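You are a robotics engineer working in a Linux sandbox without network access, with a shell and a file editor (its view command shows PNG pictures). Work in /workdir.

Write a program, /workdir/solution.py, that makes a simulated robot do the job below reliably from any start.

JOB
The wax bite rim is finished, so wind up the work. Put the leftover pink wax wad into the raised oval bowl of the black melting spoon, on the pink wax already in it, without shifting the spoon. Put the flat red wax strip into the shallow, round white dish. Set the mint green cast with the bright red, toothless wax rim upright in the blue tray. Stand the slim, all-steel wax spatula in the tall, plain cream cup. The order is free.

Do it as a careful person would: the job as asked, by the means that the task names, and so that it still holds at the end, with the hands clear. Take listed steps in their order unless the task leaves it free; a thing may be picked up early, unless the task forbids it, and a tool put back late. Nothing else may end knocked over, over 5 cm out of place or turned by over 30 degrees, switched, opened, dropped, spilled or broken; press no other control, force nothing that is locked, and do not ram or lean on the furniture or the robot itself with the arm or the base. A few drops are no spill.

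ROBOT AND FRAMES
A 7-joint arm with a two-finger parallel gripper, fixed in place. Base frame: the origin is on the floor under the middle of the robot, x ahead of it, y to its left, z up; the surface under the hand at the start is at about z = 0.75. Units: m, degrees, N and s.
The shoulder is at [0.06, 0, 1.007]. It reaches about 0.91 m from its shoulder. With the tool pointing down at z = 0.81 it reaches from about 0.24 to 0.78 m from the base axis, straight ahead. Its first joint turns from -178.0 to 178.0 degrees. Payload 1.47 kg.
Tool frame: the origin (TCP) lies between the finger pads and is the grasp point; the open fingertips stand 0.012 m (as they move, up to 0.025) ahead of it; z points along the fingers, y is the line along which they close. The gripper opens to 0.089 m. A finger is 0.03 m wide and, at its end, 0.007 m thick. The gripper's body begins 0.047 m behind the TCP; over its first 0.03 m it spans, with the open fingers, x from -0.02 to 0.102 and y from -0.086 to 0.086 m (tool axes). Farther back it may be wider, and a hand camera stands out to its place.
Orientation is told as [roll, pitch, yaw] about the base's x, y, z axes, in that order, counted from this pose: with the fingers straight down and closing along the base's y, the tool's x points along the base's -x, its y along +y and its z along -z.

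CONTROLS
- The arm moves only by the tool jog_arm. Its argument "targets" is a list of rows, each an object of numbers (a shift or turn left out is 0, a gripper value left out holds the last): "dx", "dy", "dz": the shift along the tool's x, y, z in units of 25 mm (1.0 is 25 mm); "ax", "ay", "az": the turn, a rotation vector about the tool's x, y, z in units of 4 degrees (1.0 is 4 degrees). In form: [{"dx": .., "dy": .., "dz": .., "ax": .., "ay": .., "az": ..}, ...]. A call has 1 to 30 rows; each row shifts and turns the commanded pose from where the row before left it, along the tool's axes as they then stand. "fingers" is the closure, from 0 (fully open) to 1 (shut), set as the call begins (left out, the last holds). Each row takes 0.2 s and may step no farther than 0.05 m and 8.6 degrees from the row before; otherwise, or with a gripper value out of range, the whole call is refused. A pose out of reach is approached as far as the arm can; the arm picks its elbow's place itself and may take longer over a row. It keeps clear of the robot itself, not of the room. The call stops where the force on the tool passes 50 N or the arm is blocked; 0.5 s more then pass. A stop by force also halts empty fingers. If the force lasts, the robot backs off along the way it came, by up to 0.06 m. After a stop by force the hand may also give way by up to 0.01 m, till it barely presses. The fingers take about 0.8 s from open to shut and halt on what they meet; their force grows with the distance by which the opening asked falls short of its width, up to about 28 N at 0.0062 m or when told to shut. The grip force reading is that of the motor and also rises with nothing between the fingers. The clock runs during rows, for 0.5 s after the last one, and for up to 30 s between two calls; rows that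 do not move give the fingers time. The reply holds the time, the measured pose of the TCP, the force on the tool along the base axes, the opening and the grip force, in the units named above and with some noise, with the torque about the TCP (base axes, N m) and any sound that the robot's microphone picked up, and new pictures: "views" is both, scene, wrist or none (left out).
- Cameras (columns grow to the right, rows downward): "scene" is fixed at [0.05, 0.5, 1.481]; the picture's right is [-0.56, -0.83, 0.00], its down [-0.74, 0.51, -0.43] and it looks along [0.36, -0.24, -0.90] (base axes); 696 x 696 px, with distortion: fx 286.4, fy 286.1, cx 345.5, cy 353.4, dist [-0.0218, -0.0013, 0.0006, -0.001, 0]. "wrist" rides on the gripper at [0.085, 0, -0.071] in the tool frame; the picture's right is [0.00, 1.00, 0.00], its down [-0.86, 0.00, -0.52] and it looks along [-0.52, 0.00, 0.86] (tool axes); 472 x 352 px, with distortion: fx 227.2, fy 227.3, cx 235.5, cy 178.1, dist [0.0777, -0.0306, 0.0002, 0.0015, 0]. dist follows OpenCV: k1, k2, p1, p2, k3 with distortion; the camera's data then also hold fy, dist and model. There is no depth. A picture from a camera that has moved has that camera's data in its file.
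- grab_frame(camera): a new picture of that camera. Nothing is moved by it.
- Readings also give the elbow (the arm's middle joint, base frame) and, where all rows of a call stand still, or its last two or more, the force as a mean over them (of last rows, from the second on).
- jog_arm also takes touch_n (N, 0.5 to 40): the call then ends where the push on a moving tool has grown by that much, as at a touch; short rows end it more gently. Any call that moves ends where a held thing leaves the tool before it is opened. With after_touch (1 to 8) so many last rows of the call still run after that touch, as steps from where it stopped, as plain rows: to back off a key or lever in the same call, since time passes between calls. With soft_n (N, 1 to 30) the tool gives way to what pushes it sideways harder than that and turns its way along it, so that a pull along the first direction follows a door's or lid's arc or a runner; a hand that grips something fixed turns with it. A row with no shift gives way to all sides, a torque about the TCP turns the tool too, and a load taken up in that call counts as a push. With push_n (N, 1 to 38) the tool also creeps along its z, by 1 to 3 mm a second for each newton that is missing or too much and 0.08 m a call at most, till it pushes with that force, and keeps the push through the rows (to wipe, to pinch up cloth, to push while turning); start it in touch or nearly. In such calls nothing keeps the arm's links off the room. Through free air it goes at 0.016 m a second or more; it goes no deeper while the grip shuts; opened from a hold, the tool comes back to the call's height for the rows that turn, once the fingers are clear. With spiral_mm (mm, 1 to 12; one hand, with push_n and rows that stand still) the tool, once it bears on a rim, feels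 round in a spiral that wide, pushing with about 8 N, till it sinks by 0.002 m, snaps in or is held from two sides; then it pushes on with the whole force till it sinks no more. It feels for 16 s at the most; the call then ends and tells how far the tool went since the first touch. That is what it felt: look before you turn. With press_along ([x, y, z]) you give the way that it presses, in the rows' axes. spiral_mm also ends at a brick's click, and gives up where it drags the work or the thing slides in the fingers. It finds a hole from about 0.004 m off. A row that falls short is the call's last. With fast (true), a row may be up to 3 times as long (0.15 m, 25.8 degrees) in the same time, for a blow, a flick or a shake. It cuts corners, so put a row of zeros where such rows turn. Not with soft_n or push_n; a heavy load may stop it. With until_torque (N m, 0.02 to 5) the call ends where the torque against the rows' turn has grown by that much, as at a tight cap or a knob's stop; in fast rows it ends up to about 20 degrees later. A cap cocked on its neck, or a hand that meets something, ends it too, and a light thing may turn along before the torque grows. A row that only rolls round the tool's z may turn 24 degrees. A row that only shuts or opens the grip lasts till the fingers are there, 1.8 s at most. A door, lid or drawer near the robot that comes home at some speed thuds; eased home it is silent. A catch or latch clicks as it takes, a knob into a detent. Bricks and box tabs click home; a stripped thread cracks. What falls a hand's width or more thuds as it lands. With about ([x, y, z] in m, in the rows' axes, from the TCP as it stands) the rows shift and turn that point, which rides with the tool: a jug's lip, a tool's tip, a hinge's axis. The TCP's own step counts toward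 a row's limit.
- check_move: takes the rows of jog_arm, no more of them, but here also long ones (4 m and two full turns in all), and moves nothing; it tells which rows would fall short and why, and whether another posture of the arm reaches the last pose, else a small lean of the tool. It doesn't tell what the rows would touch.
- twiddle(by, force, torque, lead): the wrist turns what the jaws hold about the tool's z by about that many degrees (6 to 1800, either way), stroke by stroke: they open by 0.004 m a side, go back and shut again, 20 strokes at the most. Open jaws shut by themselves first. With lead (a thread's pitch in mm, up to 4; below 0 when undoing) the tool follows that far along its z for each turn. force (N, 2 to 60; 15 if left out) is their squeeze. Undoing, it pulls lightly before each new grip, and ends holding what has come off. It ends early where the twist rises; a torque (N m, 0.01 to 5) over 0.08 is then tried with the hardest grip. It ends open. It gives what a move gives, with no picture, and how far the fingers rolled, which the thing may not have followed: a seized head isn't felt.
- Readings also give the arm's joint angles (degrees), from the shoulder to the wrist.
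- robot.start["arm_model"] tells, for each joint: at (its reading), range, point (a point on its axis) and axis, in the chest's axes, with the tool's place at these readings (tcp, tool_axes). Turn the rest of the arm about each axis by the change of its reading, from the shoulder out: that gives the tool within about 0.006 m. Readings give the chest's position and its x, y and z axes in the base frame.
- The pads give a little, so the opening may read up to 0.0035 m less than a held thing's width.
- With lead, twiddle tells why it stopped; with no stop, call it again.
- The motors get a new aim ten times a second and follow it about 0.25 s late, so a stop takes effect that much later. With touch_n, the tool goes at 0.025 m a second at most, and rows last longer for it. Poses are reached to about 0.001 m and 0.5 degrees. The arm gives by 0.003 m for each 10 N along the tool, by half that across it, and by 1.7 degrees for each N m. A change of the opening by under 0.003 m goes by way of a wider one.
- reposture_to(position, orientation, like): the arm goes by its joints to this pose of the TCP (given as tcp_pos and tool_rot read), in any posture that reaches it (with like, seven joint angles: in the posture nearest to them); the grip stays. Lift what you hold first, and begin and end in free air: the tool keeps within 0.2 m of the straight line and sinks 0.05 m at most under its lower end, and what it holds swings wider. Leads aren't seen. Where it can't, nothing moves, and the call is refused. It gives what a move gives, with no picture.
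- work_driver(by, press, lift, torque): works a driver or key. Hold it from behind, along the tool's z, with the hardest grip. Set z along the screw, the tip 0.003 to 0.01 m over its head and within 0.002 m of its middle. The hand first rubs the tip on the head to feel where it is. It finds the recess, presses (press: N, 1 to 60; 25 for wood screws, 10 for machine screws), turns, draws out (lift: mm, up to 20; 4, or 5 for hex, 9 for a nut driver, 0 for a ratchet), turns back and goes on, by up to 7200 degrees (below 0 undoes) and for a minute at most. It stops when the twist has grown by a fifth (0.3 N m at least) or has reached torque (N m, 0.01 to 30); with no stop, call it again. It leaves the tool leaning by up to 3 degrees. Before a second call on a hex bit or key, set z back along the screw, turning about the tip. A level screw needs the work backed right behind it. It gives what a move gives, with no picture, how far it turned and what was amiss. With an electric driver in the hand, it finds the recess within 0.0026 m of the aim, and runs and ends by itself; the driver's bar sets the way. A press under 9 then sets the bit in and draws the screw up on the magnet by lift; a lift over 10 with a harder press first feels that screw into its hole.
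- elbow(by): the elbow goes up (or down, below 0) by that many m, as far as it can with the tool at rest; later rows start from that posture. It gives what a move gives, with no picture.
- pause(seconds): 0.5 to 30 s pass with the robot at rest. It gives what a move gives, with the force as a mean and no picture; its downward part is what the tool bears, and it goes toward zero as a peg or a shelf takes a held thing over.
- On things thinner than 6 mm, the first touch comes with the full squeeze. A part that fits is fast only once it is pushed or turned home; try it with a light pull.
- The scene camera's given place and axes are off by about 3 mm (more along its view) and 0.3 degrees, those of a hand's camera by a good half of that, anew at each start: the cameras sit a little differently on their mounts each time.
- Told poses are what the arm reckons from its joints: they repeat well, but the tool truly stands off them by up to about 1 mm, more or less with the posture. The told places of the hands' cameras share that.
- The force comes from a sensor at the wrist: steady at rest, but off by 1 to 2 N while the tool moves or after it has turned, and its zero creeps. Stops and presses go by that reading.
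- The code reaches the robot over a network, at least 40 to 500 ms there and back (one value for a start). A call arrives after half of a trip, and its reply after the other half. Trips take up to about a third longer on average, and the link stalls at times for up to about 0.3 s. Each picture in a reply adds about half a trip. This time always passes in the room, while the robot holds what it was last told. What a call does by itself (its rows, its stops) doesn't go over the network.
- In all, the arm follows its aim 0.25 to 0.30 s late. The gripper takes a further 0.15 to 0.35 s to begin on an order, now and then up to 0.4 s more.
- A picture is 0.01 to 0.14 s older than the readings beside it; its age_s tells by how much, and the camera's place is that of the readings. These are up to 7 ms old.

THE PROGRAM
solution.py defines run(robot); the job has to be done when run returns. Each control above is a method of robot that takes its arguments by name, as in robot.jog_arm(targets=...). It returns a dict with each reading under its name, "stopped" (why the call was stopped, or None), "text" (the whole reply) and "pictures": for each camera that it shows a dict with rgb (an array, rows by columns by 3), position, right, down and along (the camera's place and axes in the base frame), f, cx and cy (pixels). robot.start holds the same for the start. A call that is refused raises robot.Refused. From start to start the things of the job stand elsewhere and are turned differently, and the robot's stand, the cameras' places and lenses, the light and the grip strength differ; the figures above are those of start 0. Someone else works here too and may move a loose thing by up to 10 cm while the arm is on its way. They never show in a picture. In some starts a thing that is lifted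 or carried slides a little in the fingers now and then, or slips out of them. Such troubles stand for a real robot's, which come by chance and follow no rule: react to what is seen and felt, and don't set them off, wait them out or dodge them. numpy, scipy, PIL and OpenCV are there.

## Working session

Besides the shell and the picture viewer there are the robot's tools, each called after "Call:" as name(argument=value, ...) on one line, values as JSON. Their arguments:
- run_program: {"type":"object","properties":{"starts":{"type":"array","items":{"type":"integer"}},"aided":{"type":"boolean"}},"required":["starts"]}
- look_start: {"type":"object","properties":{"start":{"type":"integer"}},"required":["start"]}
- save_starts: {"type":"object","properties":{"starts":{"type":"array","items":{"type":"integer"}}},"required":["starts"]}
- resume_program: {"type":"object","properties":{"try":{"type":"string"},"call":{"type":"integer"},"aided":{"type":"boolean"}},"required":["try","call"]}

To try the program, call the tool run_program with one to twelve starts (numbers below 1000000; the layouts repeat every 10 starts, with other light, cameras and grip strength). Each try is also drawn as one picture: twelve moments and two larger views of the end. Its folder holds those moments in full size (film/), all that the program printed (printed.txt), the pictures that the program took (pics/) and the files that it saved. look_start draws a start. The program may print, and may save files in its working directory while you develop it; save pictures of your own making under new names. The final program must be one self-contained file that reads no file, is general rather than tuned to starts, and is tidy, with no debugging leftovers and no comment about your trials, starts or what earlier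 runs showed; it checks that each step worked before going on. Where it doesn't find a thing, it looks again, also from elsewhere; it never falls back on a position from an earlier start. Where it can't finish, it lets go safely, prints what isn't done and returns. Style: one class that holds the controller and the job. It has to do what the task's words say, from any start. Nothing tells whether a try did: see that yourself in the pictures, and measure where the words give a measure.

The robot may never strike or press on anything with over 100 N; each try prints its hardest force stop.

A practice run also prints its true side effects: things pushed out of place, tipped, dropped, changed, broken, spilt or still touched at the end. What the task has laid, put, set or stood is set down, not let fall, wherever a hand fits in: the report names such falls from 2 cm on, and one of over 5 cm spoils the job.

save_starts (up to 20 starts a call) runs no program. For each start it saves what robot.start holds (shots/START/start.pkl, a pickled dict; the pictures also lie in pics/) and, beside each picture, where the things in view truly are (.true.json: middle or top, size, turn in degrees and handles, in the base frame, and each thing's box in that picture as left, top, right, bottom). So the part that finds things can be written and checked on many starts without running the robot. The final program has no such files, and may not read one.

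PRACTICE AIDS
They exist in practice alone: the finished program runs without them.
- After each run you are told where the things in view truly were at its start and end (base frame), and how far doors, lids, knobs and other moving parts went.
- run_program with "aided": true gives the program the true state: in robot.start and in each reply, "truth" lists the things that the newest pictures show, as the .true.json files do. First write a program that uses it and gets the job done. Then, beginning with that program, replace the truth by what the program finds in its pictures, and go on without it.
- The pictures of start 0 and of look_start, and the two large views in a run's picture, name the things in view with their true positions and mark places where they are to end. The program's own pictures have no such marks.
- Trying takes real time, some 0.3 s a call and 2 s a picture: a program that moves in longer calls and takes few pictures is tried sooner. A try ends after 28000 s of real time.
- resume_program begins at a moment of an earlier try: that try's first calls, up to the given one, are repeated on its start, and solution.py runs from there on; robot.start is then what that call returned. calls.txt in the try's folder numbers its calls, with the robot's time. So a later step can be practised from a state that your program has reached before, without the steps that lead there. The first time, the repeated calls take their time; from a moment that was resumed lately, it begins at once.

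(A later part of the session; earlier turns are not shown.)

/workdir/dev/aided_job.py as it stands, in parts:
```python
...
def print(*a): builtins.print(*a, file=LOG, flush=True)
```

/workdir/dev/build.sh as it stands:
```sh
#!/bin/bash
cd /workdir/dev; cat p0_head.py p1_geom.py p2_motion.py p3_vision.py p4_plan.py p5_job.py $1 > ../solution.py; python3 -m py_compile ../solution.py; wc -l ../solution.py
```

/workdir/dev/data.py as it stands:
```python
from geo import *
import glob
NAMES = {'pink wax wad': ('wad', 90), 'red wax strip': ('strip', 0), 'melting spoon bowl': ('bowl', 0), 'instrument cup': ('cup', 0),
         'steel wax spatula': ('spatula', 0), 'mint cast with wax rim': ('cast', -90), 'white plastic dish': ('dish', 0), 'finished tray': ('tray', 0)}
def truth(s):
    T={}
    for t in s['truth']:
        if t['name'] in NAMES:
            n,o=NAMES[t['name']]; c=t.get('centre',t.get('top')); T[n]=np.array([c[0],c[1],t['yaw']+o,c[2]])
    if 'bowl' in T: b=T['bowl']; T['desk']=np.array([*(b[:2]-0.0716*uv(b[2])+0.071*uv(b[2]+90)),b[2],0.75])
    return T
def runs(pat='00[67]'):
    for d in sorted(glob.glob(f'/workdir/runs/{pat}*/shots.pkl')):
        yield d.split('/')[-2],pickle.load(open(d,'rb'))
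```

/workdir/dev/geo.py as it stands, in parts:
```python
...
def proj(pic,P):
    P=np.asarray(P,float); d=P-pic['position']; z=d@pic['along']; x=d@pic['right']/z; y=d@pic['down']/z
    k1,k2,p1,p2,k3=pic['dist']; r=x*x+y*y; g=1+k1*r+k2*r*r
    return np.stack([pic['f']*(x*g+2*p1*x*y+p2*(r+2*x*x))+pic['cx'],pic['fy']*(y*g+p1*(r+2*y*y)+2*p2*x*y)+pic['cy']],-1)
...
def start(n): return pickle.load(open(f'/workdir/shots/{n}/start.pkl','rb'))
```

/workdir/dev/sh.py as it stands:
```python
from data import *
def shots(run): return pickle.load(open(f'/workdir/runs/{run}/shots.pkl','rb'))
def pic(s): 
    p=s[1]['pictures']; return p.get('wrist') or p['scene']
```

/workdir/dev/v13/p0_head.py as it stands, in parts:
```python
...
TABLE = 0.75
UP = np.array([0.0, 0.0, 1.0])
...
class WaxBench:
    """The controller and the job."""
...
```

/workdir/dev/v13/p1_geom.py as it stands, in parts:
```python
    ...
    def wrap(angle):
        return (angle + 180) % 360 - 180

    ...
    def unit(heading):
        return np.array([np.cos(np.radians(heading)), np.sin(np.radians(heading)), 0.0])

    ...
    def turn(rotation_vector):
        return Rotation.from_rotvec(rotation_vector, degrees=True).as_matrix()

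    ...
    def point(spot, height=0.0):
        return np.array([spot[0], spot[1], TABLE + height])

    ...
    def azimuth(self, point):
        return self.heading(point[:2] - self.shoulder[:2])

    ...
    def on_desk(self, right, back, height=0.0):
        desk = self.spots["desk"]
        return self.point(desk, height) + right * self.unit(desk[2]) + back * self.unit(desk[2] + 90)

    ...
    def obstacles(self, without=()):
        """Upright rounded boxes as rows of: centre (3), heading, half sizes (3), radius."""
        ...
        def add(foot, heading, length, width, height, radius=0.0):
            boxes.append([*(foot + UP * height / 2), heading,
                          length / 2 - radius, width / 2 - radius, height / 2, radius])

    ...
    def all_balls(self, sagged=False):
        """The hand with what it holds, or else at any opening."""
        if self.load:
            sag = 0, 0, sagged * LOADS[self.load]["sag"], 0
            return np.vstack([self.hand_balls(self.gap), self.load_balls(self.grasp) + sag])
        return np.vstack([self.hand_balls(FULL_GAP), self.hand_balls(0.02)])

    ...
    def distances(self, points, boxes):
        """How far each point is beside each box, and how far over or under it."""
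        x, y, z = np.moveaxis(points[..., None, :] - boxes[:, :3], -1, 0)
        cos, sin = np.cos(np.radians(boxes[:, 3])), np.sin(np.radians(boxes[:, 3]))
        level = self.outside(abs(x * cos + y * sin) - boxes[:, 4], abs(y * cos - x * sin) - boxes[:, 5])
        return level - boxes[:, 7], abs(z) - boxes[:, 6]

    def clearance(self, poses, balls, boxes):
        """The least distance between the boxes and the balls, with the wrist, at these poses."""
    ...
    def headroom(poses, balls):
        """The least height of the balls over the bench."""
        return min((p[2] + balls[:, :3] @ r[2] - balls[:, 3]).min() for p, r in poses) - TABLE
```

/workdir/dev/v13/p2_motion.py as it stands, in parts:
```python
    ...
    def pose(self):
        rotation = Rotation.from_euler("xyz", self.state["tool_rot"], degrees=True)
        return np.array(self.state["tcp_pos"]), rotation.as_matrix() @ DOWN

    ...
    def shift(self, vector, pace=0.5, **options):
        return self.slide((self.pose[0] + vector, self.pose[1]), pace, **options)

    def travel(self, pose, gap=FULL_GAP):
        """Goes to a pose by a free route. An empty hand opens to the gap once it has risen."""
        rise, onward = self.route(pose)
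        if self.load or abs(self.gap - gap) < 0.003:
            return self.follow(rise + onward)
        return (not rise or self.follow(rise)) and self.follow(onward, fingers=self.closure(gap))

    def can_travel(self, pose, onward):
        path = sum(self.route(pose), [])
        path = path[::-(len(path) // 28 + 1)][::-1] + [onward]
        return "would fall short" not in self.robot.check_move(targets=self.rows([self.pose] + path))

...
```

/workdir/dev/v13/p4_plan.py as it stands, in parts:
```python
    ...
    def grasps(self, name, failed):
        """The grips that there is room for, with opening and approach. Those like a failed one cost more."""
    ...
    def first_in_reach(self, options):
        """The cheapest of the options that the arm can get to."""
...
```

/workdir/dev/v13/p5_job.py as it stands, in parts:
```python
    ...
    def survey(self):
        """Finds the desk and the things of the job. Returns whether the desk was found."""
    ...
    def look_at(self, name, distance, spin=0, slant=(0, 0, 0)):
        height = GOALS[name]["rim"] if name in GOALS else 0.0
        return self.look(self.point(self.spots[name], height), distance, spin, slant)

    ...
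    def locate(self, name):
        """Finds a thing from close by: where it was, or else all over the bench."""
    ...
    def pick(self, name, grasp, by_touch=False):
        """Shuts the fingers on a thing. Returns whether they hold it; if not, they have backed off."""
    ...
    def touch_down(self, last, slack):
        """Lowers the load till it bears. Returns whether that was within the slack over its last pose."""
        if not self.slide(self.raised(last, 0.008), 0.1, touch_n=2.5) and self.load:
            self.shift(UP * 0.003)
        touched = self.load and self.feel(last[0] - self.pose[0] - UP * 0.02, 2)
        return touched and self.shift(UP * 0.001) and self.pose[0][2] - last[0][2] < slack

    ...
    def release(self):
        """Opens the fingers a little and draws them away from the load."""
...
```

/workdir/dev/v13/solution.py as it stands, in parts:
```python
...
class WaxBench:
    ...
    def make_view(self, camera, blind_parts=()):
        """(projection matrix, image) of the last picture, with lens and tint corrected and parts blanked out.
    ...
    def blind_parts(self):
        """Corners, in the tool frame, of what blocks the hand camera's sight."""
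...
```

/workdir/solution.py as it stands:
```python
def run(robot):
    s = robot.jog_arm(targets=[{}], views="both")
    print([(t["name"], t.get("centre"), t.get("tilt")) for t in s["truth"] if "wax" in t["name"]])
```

```bash
cd /workdir/dev; python - <<'E'
from sh import *
S=shots('022_start71')
seen=set()
for i,s in enumerate(S):
    for t in s[1].get('truth',[]):
        if t['name']=='pink wax wad' and round(t['tilt']/20) not in seen: seen.add(round(t['tilt']/20)); print(i,t)
E
cat > tail7.py <<'E'


import pickle
def run(robot):
    w = WaxBench(robot); w.survey(); OUT = []
    rng = np.random.default_rng(int(robot.start['pictures']['scene']['f'] * 1000))
    def tr(): return [t for t in w.state['truth'] if t['name'] == 'pink wax wad']
    def views(k, sides, angles, dist):
        for side, a in product(sides, angles):
            spin = w.wrap(w.spots['wad'][2] + side - w.azimuth(w.spots['wad']))
            w.look_at('wad', dist, spin, -a * w.unit(w.spots['wad'][2] + side))
            OUT.append((k, side, a, w.state, dict(w.spots), w.mount_error, dict(w.tints)))
    try:
        w.locate('wad'); home = w.point(w.spots['wad']); w.released.add('wad')
        cands = [w.on_desk(a, b) for a in np.linspace(-.5, .2, 30) for b in np.linspace(-.16, -.08, 4)]
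        home = max(cands, key=lambda p: w.distances(p, w.obstacles(without=['wad']))[0].min())
        for k in range(14):
            if not w.locate('wad'): break
            print(k, [(t['centre'], t['tilt'], t['turn']) for t in tr()])
            if k == 1: views(k, range(0, 360, 30), (30, 60), 0.14)
            elif k: views(k, (0, 90, 180, 270), (45,), 0.14)
            g = w.first_in_reach(w.grasps('wad', []))
            if not (g and w.pick('wad', g, True)): continue
            print('   gap', w.gap)
            w.shift(UP * 0.02)
            d = w.pose[1][:, 1] * rng.choice((-1, 1)); h = rng.uniform(0.045, 0.11)
            if k == 0:
                w.travel((home + UP * 0.05, w.pose[1])); w.touch_down((home + UP * (g.pose[0][2] - TABLE), w.pose[1]), 0.02); w.release(); continue
            roll = rng.uniform(-60, 60)
            r = w.turn(roll * w.pose[1][:, 0]) @ w.pose[1]
            h = max(h, 0.02 + 0.05 - w.headroom([(home + UP * 0.05, r)], w.all_balls()))
            if not w.can_travel((home + UP * h, r), (home + UP * h, r)) or w.clearance([(home + UP * h, r)], w.all_balls(), w.obstacles()) < 0.01:
                roll = -roll * 0.7; r = w.turn(roll * w.pose[1][:, 0]) @ w.pose[1]
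            w.travel((home + UP * h, r)); print('   drop roll %.0f h %.3f' % (roll, h))
            if w.load: w.release()
    finally:
        pickle.dump(OUT, open('wad.pkl', 'wb'))
E
./build.sh tail7.py
```

```text
0 {'name': 'pink wax wad', 'centre': [0.209, 0.356, 0.76], 'size': [0.026, 0.04, 0.02], 'yaw': 165.0, 'tilt': 0, 'foot_top_z': [0.75, 0.77]}
47 {'name': 'pink wax wad', 'centre': [0.51, 0.339, 0.759], 'size': [0.026, 0.04, 0.02], 'yaw': -99.0, 'tilt': 172, 'foot_top_z': [0.746, 0.772]}
1555 ../solution.py
```

```bash
cd /workdir/dev; sed -i "s/t\['turn'\]/t['yaw']/" tail7.py; ./build.sh tail7.py
```

```text
1555 ../solution.py
```

Call:
run_program(starts=[7,4,9], aided=true)

```text
start 7: the program ran to its end; ended at 968 s after 492 calls; force stops 0; side effects: wax plate tipped; picture: runs/030_start7/film.png
truly, at the start (base frame, m): pink wax wad middle [0.363, 0.269, 0.76], turned -74.0 degrees; melting spoon bowl top [0.523, -0.025, 0.815], turned -90.0 degrees; red wax strip middle [0.381, 0.067, 0.752], turned 93.0 degrees; white plastic dish middle [0.66, 0.386, 0.758], turned -123.0 degrees; mint cast with wax rim middle [0.672, 0.202, 0.766], turned -5.0 degrees; finished tray top [0.424, 0.458, 0.754], turned -100.0 degrees; steel wax spatula middle [0.63, -0.07, 0.754], turned -97.0 degrees; instrument cup middle [0.448, -0.158, 0.798], turned -102.0 degrees; wax melting spoon middle [0.52, 0.023, 0.787], turned -90.0 degrees
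truly, at the end (base frame, m): pink wax wad middle [0.491, 0.213, 0.759], turned 163.0 degrees; melting spoon bowl top [0.523, -0.025, 0.815], turned -90.0 degrees; red wax strip middle [0.381, 0.067, 0.752], turned 93.0 degrees; white plastic dish middle [0.66, 0.386, 0.758], turned -123.0 degrees; mint cast with wax rim middle [0.672, 0.202, 0.766], turned -5.0 degrees; steel wax spatula middle [0.63, -0.07, 0.754], turned -97.0 degrees; instrument cup middle [0.448, -0.158, 0.798], turned -102.0 degrees; wax melting spoon middle [0.52, 0.023, 0.787], turned -90.0 degrees; blue job tray middle [0.424, 0.458, 0.765], turned -100.0 degrees; oilcloth mat middle [0.734, 0.03, 0.75], turned -90.0 degrees; tooth case lid middle [0.8, 0.142, 0.78], turned to -0.0 degrees (shut 0.0, open 150.0); tooth case middle [0.8, 0.142, 0.772], turned -86.0 degrees; yellow note middle [0.792, 0.268, 1.027], turned -90.0 degrees; beige note middle [0.793, 0.153, 1.012], turned -90.0 degrees; tooth case lid middle [0.8, 0.142, 0.765], turned to -0.0 degrees (shut 0.0, open 150.0); tooth case middle [0.8, 0.142, 0.757], turned -87.0 degrees
truly, parts that move: tooth case lid turns from 0 (shut) to 150 (open) degrees: -0 at the start, -0 to -0 on the way, -0 at the end; tooth case lid turns from 0 (shut) to 150 (open) degrees: -0 at the start, -0 to -0 on the way, -0 at the end; tooth case lid turns from 0 (shut) to 150 (open) degrees: -0 at the start, -0 to -0 on the way, -0 at the end; tooth case lid turns from 0 (shut) to 150 (open) degrees: -0 at the start, -0 to -0 on the way, -0 at the end
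0 [([0.363, 0.269, 0.76], 0, -74.0)]
   gap 0.026
1 [([0.437, 0.232, 0.76], 0, -76.0)]
   gap 0.0252
   drop roll 39 h 0.102
2 [([0.451, 0.259, 0.76], 0, -51.0)]
   gap 0.0248
   drop roll 41 h 0.051
3 [([0.426, 0.249, 0.76], 0, -50.0)]
   gap 0.0252
   drop roll 25 h 0.091
4 [([0.427, 0.253, 0.76], 0, -43.0)]
   gap 0.0252
   drop roll 3 h 0.074
5 [([0.431, 0.24, 0.76], 0, -48.0)]
   gap 0.0257
   drop roll -30 h 0.063
6 [([0.456, 0.226, 0.76], 0, -53.0)]
   gap 0.0252
   drop roll -11 h 0.071
7 [([0.45, 0.237, 0.76], 0, -52.0)]
   gap 0.0252
   drop roll -54 h 0.079
8 [([0.47, 0.141, 0.76], 0, -76.0)]
   gap 0.0252
   drop roll 7 h 0.086
9 [([0.454, 0.245, 0.76], 0, -106.0)]
   gap 0.026
   drop roll -7 h 0.094
10 [([0.44, 0.254, 0.763], 69, -115.0)]
   gap 0.0219
   drop roll -11 h 0.107
11 [([0.447, 0.18, 0.76], 0, -19.0)]
   gap 0.0257
   drop roll 54 h 0.081
12 [([0.423, 0.237, 0.76], 0, 5.0)]
   gap 0.0257
   drop roll -35 h 0.089
13 [([0.444, 0.235, 0.76], 0, 4.0)]
   gap 0.0252
   drop roll -56 h 0.077

start 4: the program ran to its end; ended at 939 s after 477 calls; force stops 0; side effects: wax plate tipped; wax plate was dropped, not set down; picture: runs/030_start4/film.png
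truly, at the start (base frame, m): pink wax wad middle [0.346, 0.427, 0.76], turned -71.0 degrees; melting spoon bowl top [0.458, 0.282, 0.815], turned -45.0 degrees; red wax strip middle [0.44, 0.188, 0.752], turned -112.0 degrees; white plastic dish middle [0.275, 0.714, 0.758], turned 142.0 degrees; mint cast with wax rim middle [0.411, 0.547, 0.766], turned 73.0 degrees; finished tray top [0.124, 0.639, 0.754], turned 29.0 degrees; steel wax spatula middle [0.605, 0.301, 0.754], turned -57.0 degrees; instrument cup middle [0.498, 0.136, 0.798], turned 4.0 degrees; wax melting spoon middle [0.422, 0.313, 0.787], turned -45.0 degrees
truly, at the end (base frame, m): pink wax wad middle [0.246, 0.37, 0.759], turned -96.0 degrees; melting spoon bowl top [0.458, 0.282, 0.815], turned -45.0 degrees; red wax strip middle [0.44, 0.188, 0.752], turned -112.0 degrees; white plastic dish middle [0.275, 0.714, 0.758], turned 142.0 degrees; mint cast with wax rim middle [0.411, 0.547, 0.766], turned 73.0 degrees; finished tray top [0.124, 0.639, 0.754], turned 29.0 degrees; steel wax spatula middle [0.605, 0.301, 0.754], turned -57.0 degrees; instrument cup middle [0.498, 0.136, 0.798], turned 4.0 degrees; wax melting spoon middle [0.422, 0.313, 0.787], turned -45.0 degrees; blue job tray middle [0.124, 0.639, 0.765], turned 29.0 degrees; yellow note middle [0.441, 0.679, 1.027], turned -45.0 degrees; beige note middle [0.523, 0.598, 1.012], turned -45.0 degrees; oilcloth mat middle [0.568, 0.47, 0.75], turned -45.0 degrees; tooth case lid middle [0.535, 0.596, 0.78], turned to -0.0 degrees (shut 0.0, open 150.0); grey phone stand middle [0.424, 0.719, 0.766], turned -51.0 degrees; tooth case middle [0.536, 0.596, 0.772], turned -41.0 degrees
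truly, parts that move: tooth case lid turns from 0 (shut) to 150 (open) degrees: -0 at the start, -0 to -0 on the way, -0 at the end; tooth case lid turns from 0 (shut) to 150 (open) degrees: -0 at the start, -0 to -0 on the way, -0 at the end; tooth case lid turns from 0 (shut) to 150 (open) degrees: -0 at the start, -0 to -0 on the way, -0 at the end; tooth case lid turns from 0 (shut) to 150 (open) degrees: -0 at the start, -0 to -0 on the way, -0 at the end
0 [([0.346, 0.427, 0.76], 0, -71.0)]
1 [([0.284, 0.488, 0.76], 0, -64.0)]
   gap 0.0256
   drop roll -16 h 0.079
2 [([0.217, 0.42, 0.76], 0, -72.0)]
   gap 0.0256
   drop roll -58 h 0.086
3 [([0.189, 0.356, 0.759], 172, 69.0)]
   gap 0.0256
   drop roll -47 h 0.068
4 [([0.213, 0.405, 0.759], 151, 43.0)]
   gap 0.0283
   drop roll -30 h 0.103
5 [([0.236, 0.477, 0.759], 151, 63.0)]
   gap 0.0283
   drop roll -17 h 0.053
6 [([0.205, 0.417, 0.759], 172, 68.0)]
   gap 0.0256
   drop roll 44 h 0.068
7 [([0.202, 0.411, 0.759], 172, 25.0)]
   gap 0.0256
   drop roll -18 h 0.051
8 [([0.226, 0.43, 0.761], 104, 5.0)]
   gap 0.0213
   drop roll -32 h 0.109
9 [([0.275, 0.437, 0.759], 172, -12.0)]
   gap 0.0249
   drop roll 26 h 0.095
10 [([0.146, 0.415, 0.76], 0, -168.0)]
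   gap 0.0253
   drop roll 21 h 0.073
11 [([0.196, 0.407, 0.76], 0, -171.0)]
   gap 0.0253
   drop roll 23 h 0.105
12 [([0.208, 0.431, 0.76], 0, -153.0)]
   gap 0.0253
   drop roll -9 h 0.098
13 [([0.218, 0.424, 0.76], 0, -147.0)]
   gap 0.0253
   drop roll -3 h 0.101

start 9: the program ran to its end; ended at 981 s after 483 calls; force stops 0; side effects: wax plate was dropped, not set down; picture: runs/030_start9/film.png
truly, at the start (base frame, m): pink wax wad middle [0.544, 0.256, 0.76], turned 119.0 degrees; melting spoon bowl top [0.493, 0.317, 0.815], turned -45.0 degrees; red wax strip middle [0.364, 0.46, 0.752], turned 161.0 degrees; white plastic dish middle [0.275, 0.703, 0.758], turned 131.0 degrees; mint cast with wax rim middle [0.519, 0.479, 0.766], turned -131.0 degrees; finished tray top [0.129, 0.6, 0.754], turned -93.0 degrees; steel wax spatula middle [0.638, 0.39, 0.754], turned 140.0 degrees; instrument cup middle [0.406, 0.219, 0.798], turned 127.0 degrees; wax melting spoon middle [0.457, 0.349, 0.787], turned -45.0 degrees; white note middle [0.762, 0.427, 1.012], turned -45.0 degrees; cream note middle [0.61, 0.571, 1.012], turned -45.0 degrees; torch head middle [0.796, 0.265, 0.828], turned -45.0 degrees
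truly, at the end (base frame, m): melting spoon bowl top [0.493, 0.317, 0.815], turned -45.0 degrees; red wax strip middle [0.364, 0.46, 0.752], turned 161.0 degrees; white plastic dish middle [0.275, 0.703, 0.758], turned 131.0 degrees; mint cast with wax rim middle [0.519, 0.479, 0.766], turned -131.0 degrees; finished tray top [0.129, 0.6, 0.754], turned -93.0 degrees; steel wax spatula middle [0.638, 0.39, 0.754], turned 140.0 degrees; instrument cup middle [0.406, 0.219, 0.798], turned 127.0 degrees; wax melting spoon middle [0.457, 0.349, 0.787], turned -45.0 degrees; torch head middle [0.796, 0.265, 0.828], turned -45.0 degrees; alcohol torch bottle middle [0.795, 0.266, 0.807], turned -45.0 degrees; white note middle [0.762, 0.427, 1.012], turned -45.0 degrees; wick holder middle [0.66, 0.492, 0.777], turned -45.0 degrees; oilcloth mat middle [0.604, 0.506, 0.75], turned -45.0 degrees; steel spirit lamp middle [0.66, 0.492, 0.767], turned -45.0 degrees; teal lighter middle [0.783, 0.436, 0.757], turned 76.0 degrees; tooth case lid middle [0.83, 0.414, 0.78], turned to -0.0 degrees (shut 0.0, open 150.0)
truly, parts that move: tooth case lid turns from 0 (shut) to 150 (open) degrees: -0 at the start, -0 to -0 on the way, -0 at the end
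0 [([0.544, 0.256, 0.76], 0, 119.0)]
1 [([0.578, 0.216, 0.76], 0, 127.0)]
   gap 0.0248
   drop roll 51 h 0.082
2 [([0.519, 0.233, 0.759], 172, -77.0)]
   gap 0.0252
   drop roll -4 h 0.058
3 [([0.54, 0.177, 0.759], 172, -79.0)]
   gap 0.0255
   drop roll 55 h 0.080
4 [([0.531, 0.248, 0.76], 0, 126.0)]
   gap 0.0401
   drop roll 13 h 0.086
5 [([0.572, 0.2, 0.76], 0, -129.0)]
   gap 0.0252
   drop roll -19 h 0.058
6 [([0.547, 0.174, 0.76], 0, -121.0)]
   gap 0.0248
   drop roll -48 h 0.094
7 [([0.497, 0.141, 0.76], 157, 15.0)]
   gap 0.0248
   drop roll -38 h 0.104
8 [([0.511, 0.158, 0.76], 0, -147.0)]
   gap 0.0252
   drop roll 0 h 0.075
9 [([0.551, 0.185, 0.76], 0, -143.0)]
   gap 0.0252
   drop roll 60 h 0.105
10 [([0.555, 0.226, 0.763], 69, -162.0)]
   gap 0.0221
   drop roll 38 h 0.087
11 [([0.562, 0.196, 0.759], 172, 48.0)]
   gap 0.0248
   drop roll 54 h 0.066
12 [([0.577, 0.207, 0.761], 104, 30.0)]
   gap 0.0211
   drop roll -42 h 0.083
13 [([0.536, 0.146, 0.759], 172, 50.0)]
   gap 0.0252
   drop roll -17 h 0.096
```

```bash
cd /workdir/dev; cp v13/solution.py ../solution.py; cat > wd.py <<'E'
from ev import *
np.set_printoptions(suppress=True,precision=3,linewidth=200)
def load(run):
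    R=[]
    for k,side,a,s,spots,me,tints in pickle.load(open(f'/workdir/runs/{run}/wad.pkl','rb')):
        w=WB(Rb); w.state=s; w.spots=spots; w.mount_error=me; w.tints=tints
        t=[t for t in s['truth'] if t['name']=='pink wax wad']
        R.append(dict(k=k,side=side,a=a,w=w,s=s,t=t and t[0],view=w.make_view('wrist',w.blind_parts())))
    return R
def tile(r,n=44,z=3):
    p=r['s']['pictures']['wrist']; c=r['t']['centre'] if r['t'] else r['w'].point(r['w'].spots['wad'],.01)
    u,v=proj(p,np.array(c)); im=cv2.getRectSubPix(p['rgb'],(2*n,2*n),(float(u),float(v)))
    im=cv2.resize(im,None,fx=z/2,fy=z/2,interpolation=cv2.INTER_CUBIC)[...,::-1].copy()
    cv2.putText(im,'%d %d/%d t%s'%(r['k'],r['side'],r['a'],r['t'] and r['t']['tilt']),(2,11),0,.4,(0,255,255),1); return im
E
python - <<'E'
from wd import *
A,B=load('030_start7'),load('030_start4')
T=[tile(r) for r in A if r['k']==1]+[tile(r) for r in A if r['k']==10]+[tile(r) for r in B if r['k'] in(3,4,8)]
cv2.imwrite('/tmp/m.png',np.vstack([np.hstack(T[i:i+8]) for i in range(0,40,8)]))
E
```

```text
(no output)
```

View /tmp/m.png

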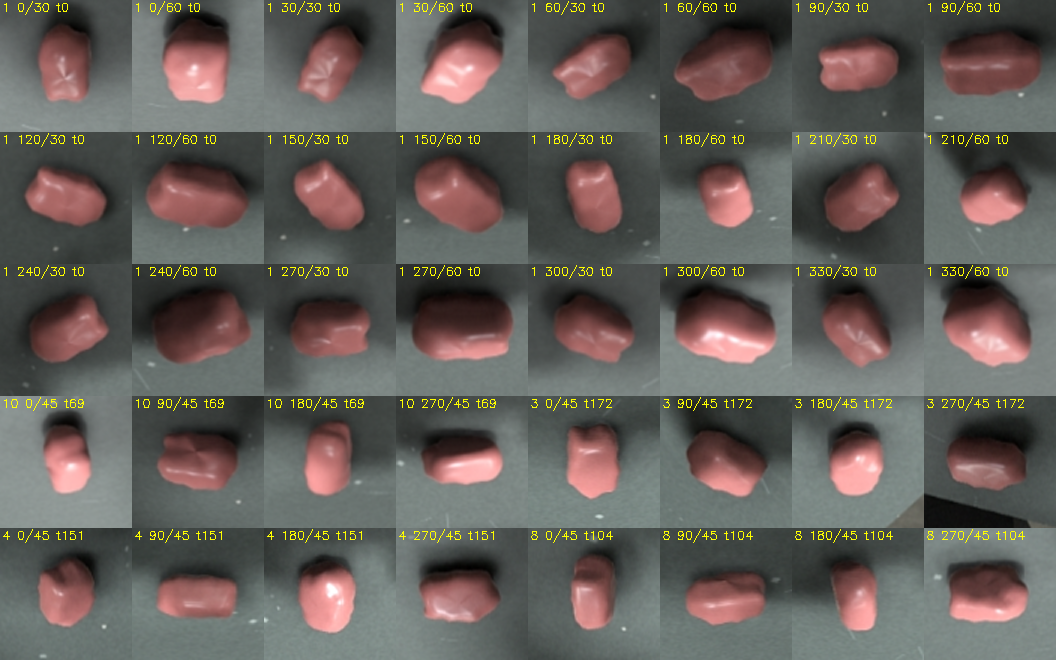

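```bash
cd /workdir; cmp solution.py dev/v13/solution.py && echo same; wc -l solution.py dev/p*.py; ls dev; ls runs | tail -20
```

```text
same
  1518 solution.py
   122 dev/p0_head.py
   198 dev/p1_geom.py
   182 dev/p2_motion.py
   405 dev/p3_vision.py
   229 dev/p4_plan.py
   382 dev/p5_job.py
    10 dev/pl.py
    10 dev/pl2.py
    17 dev/pl3.py
    20 dev/pl4.py
  3093 total
aided_job.py
base.py
bias.py
build.sh
castm.py
data.py
dk.py
ds.py
e2.sh
ed.py
ev.py
ev2.py
ev3.py
ev4.py
ev5.py
ev6.py
ev7.py
ev8.py
geo.py
lc.sh
lg.sh
log.txt
lq.sh
mc.py
mc2.py
mc3.py
mk.py
mont.py
old
p0_head.py
p1_geom.py
p2_motion.py
p3_vision.py
p4_plan.py
p5_job.py
pl.py
pl2.py
pl3.py
pl4.py
sh.py
sp1.py
sp2.py
stats.py
tail.py
tail2.py
tail3.py
tail4.py
tail5.py
tail6.py
tail7.py
v10
v11
v12
v13
v9
wb.py
wd.py
026_start105
026_start106
026_start107
026_start108
026_start109
027_start10198
027_start11209
027_start2110
027_start3121
027_start4132
027_start5143
027_start6154
027_start7165
027_start8176
027_start9187
028_start9187
029_start9187
030_start4
030_start7
030_start9
```

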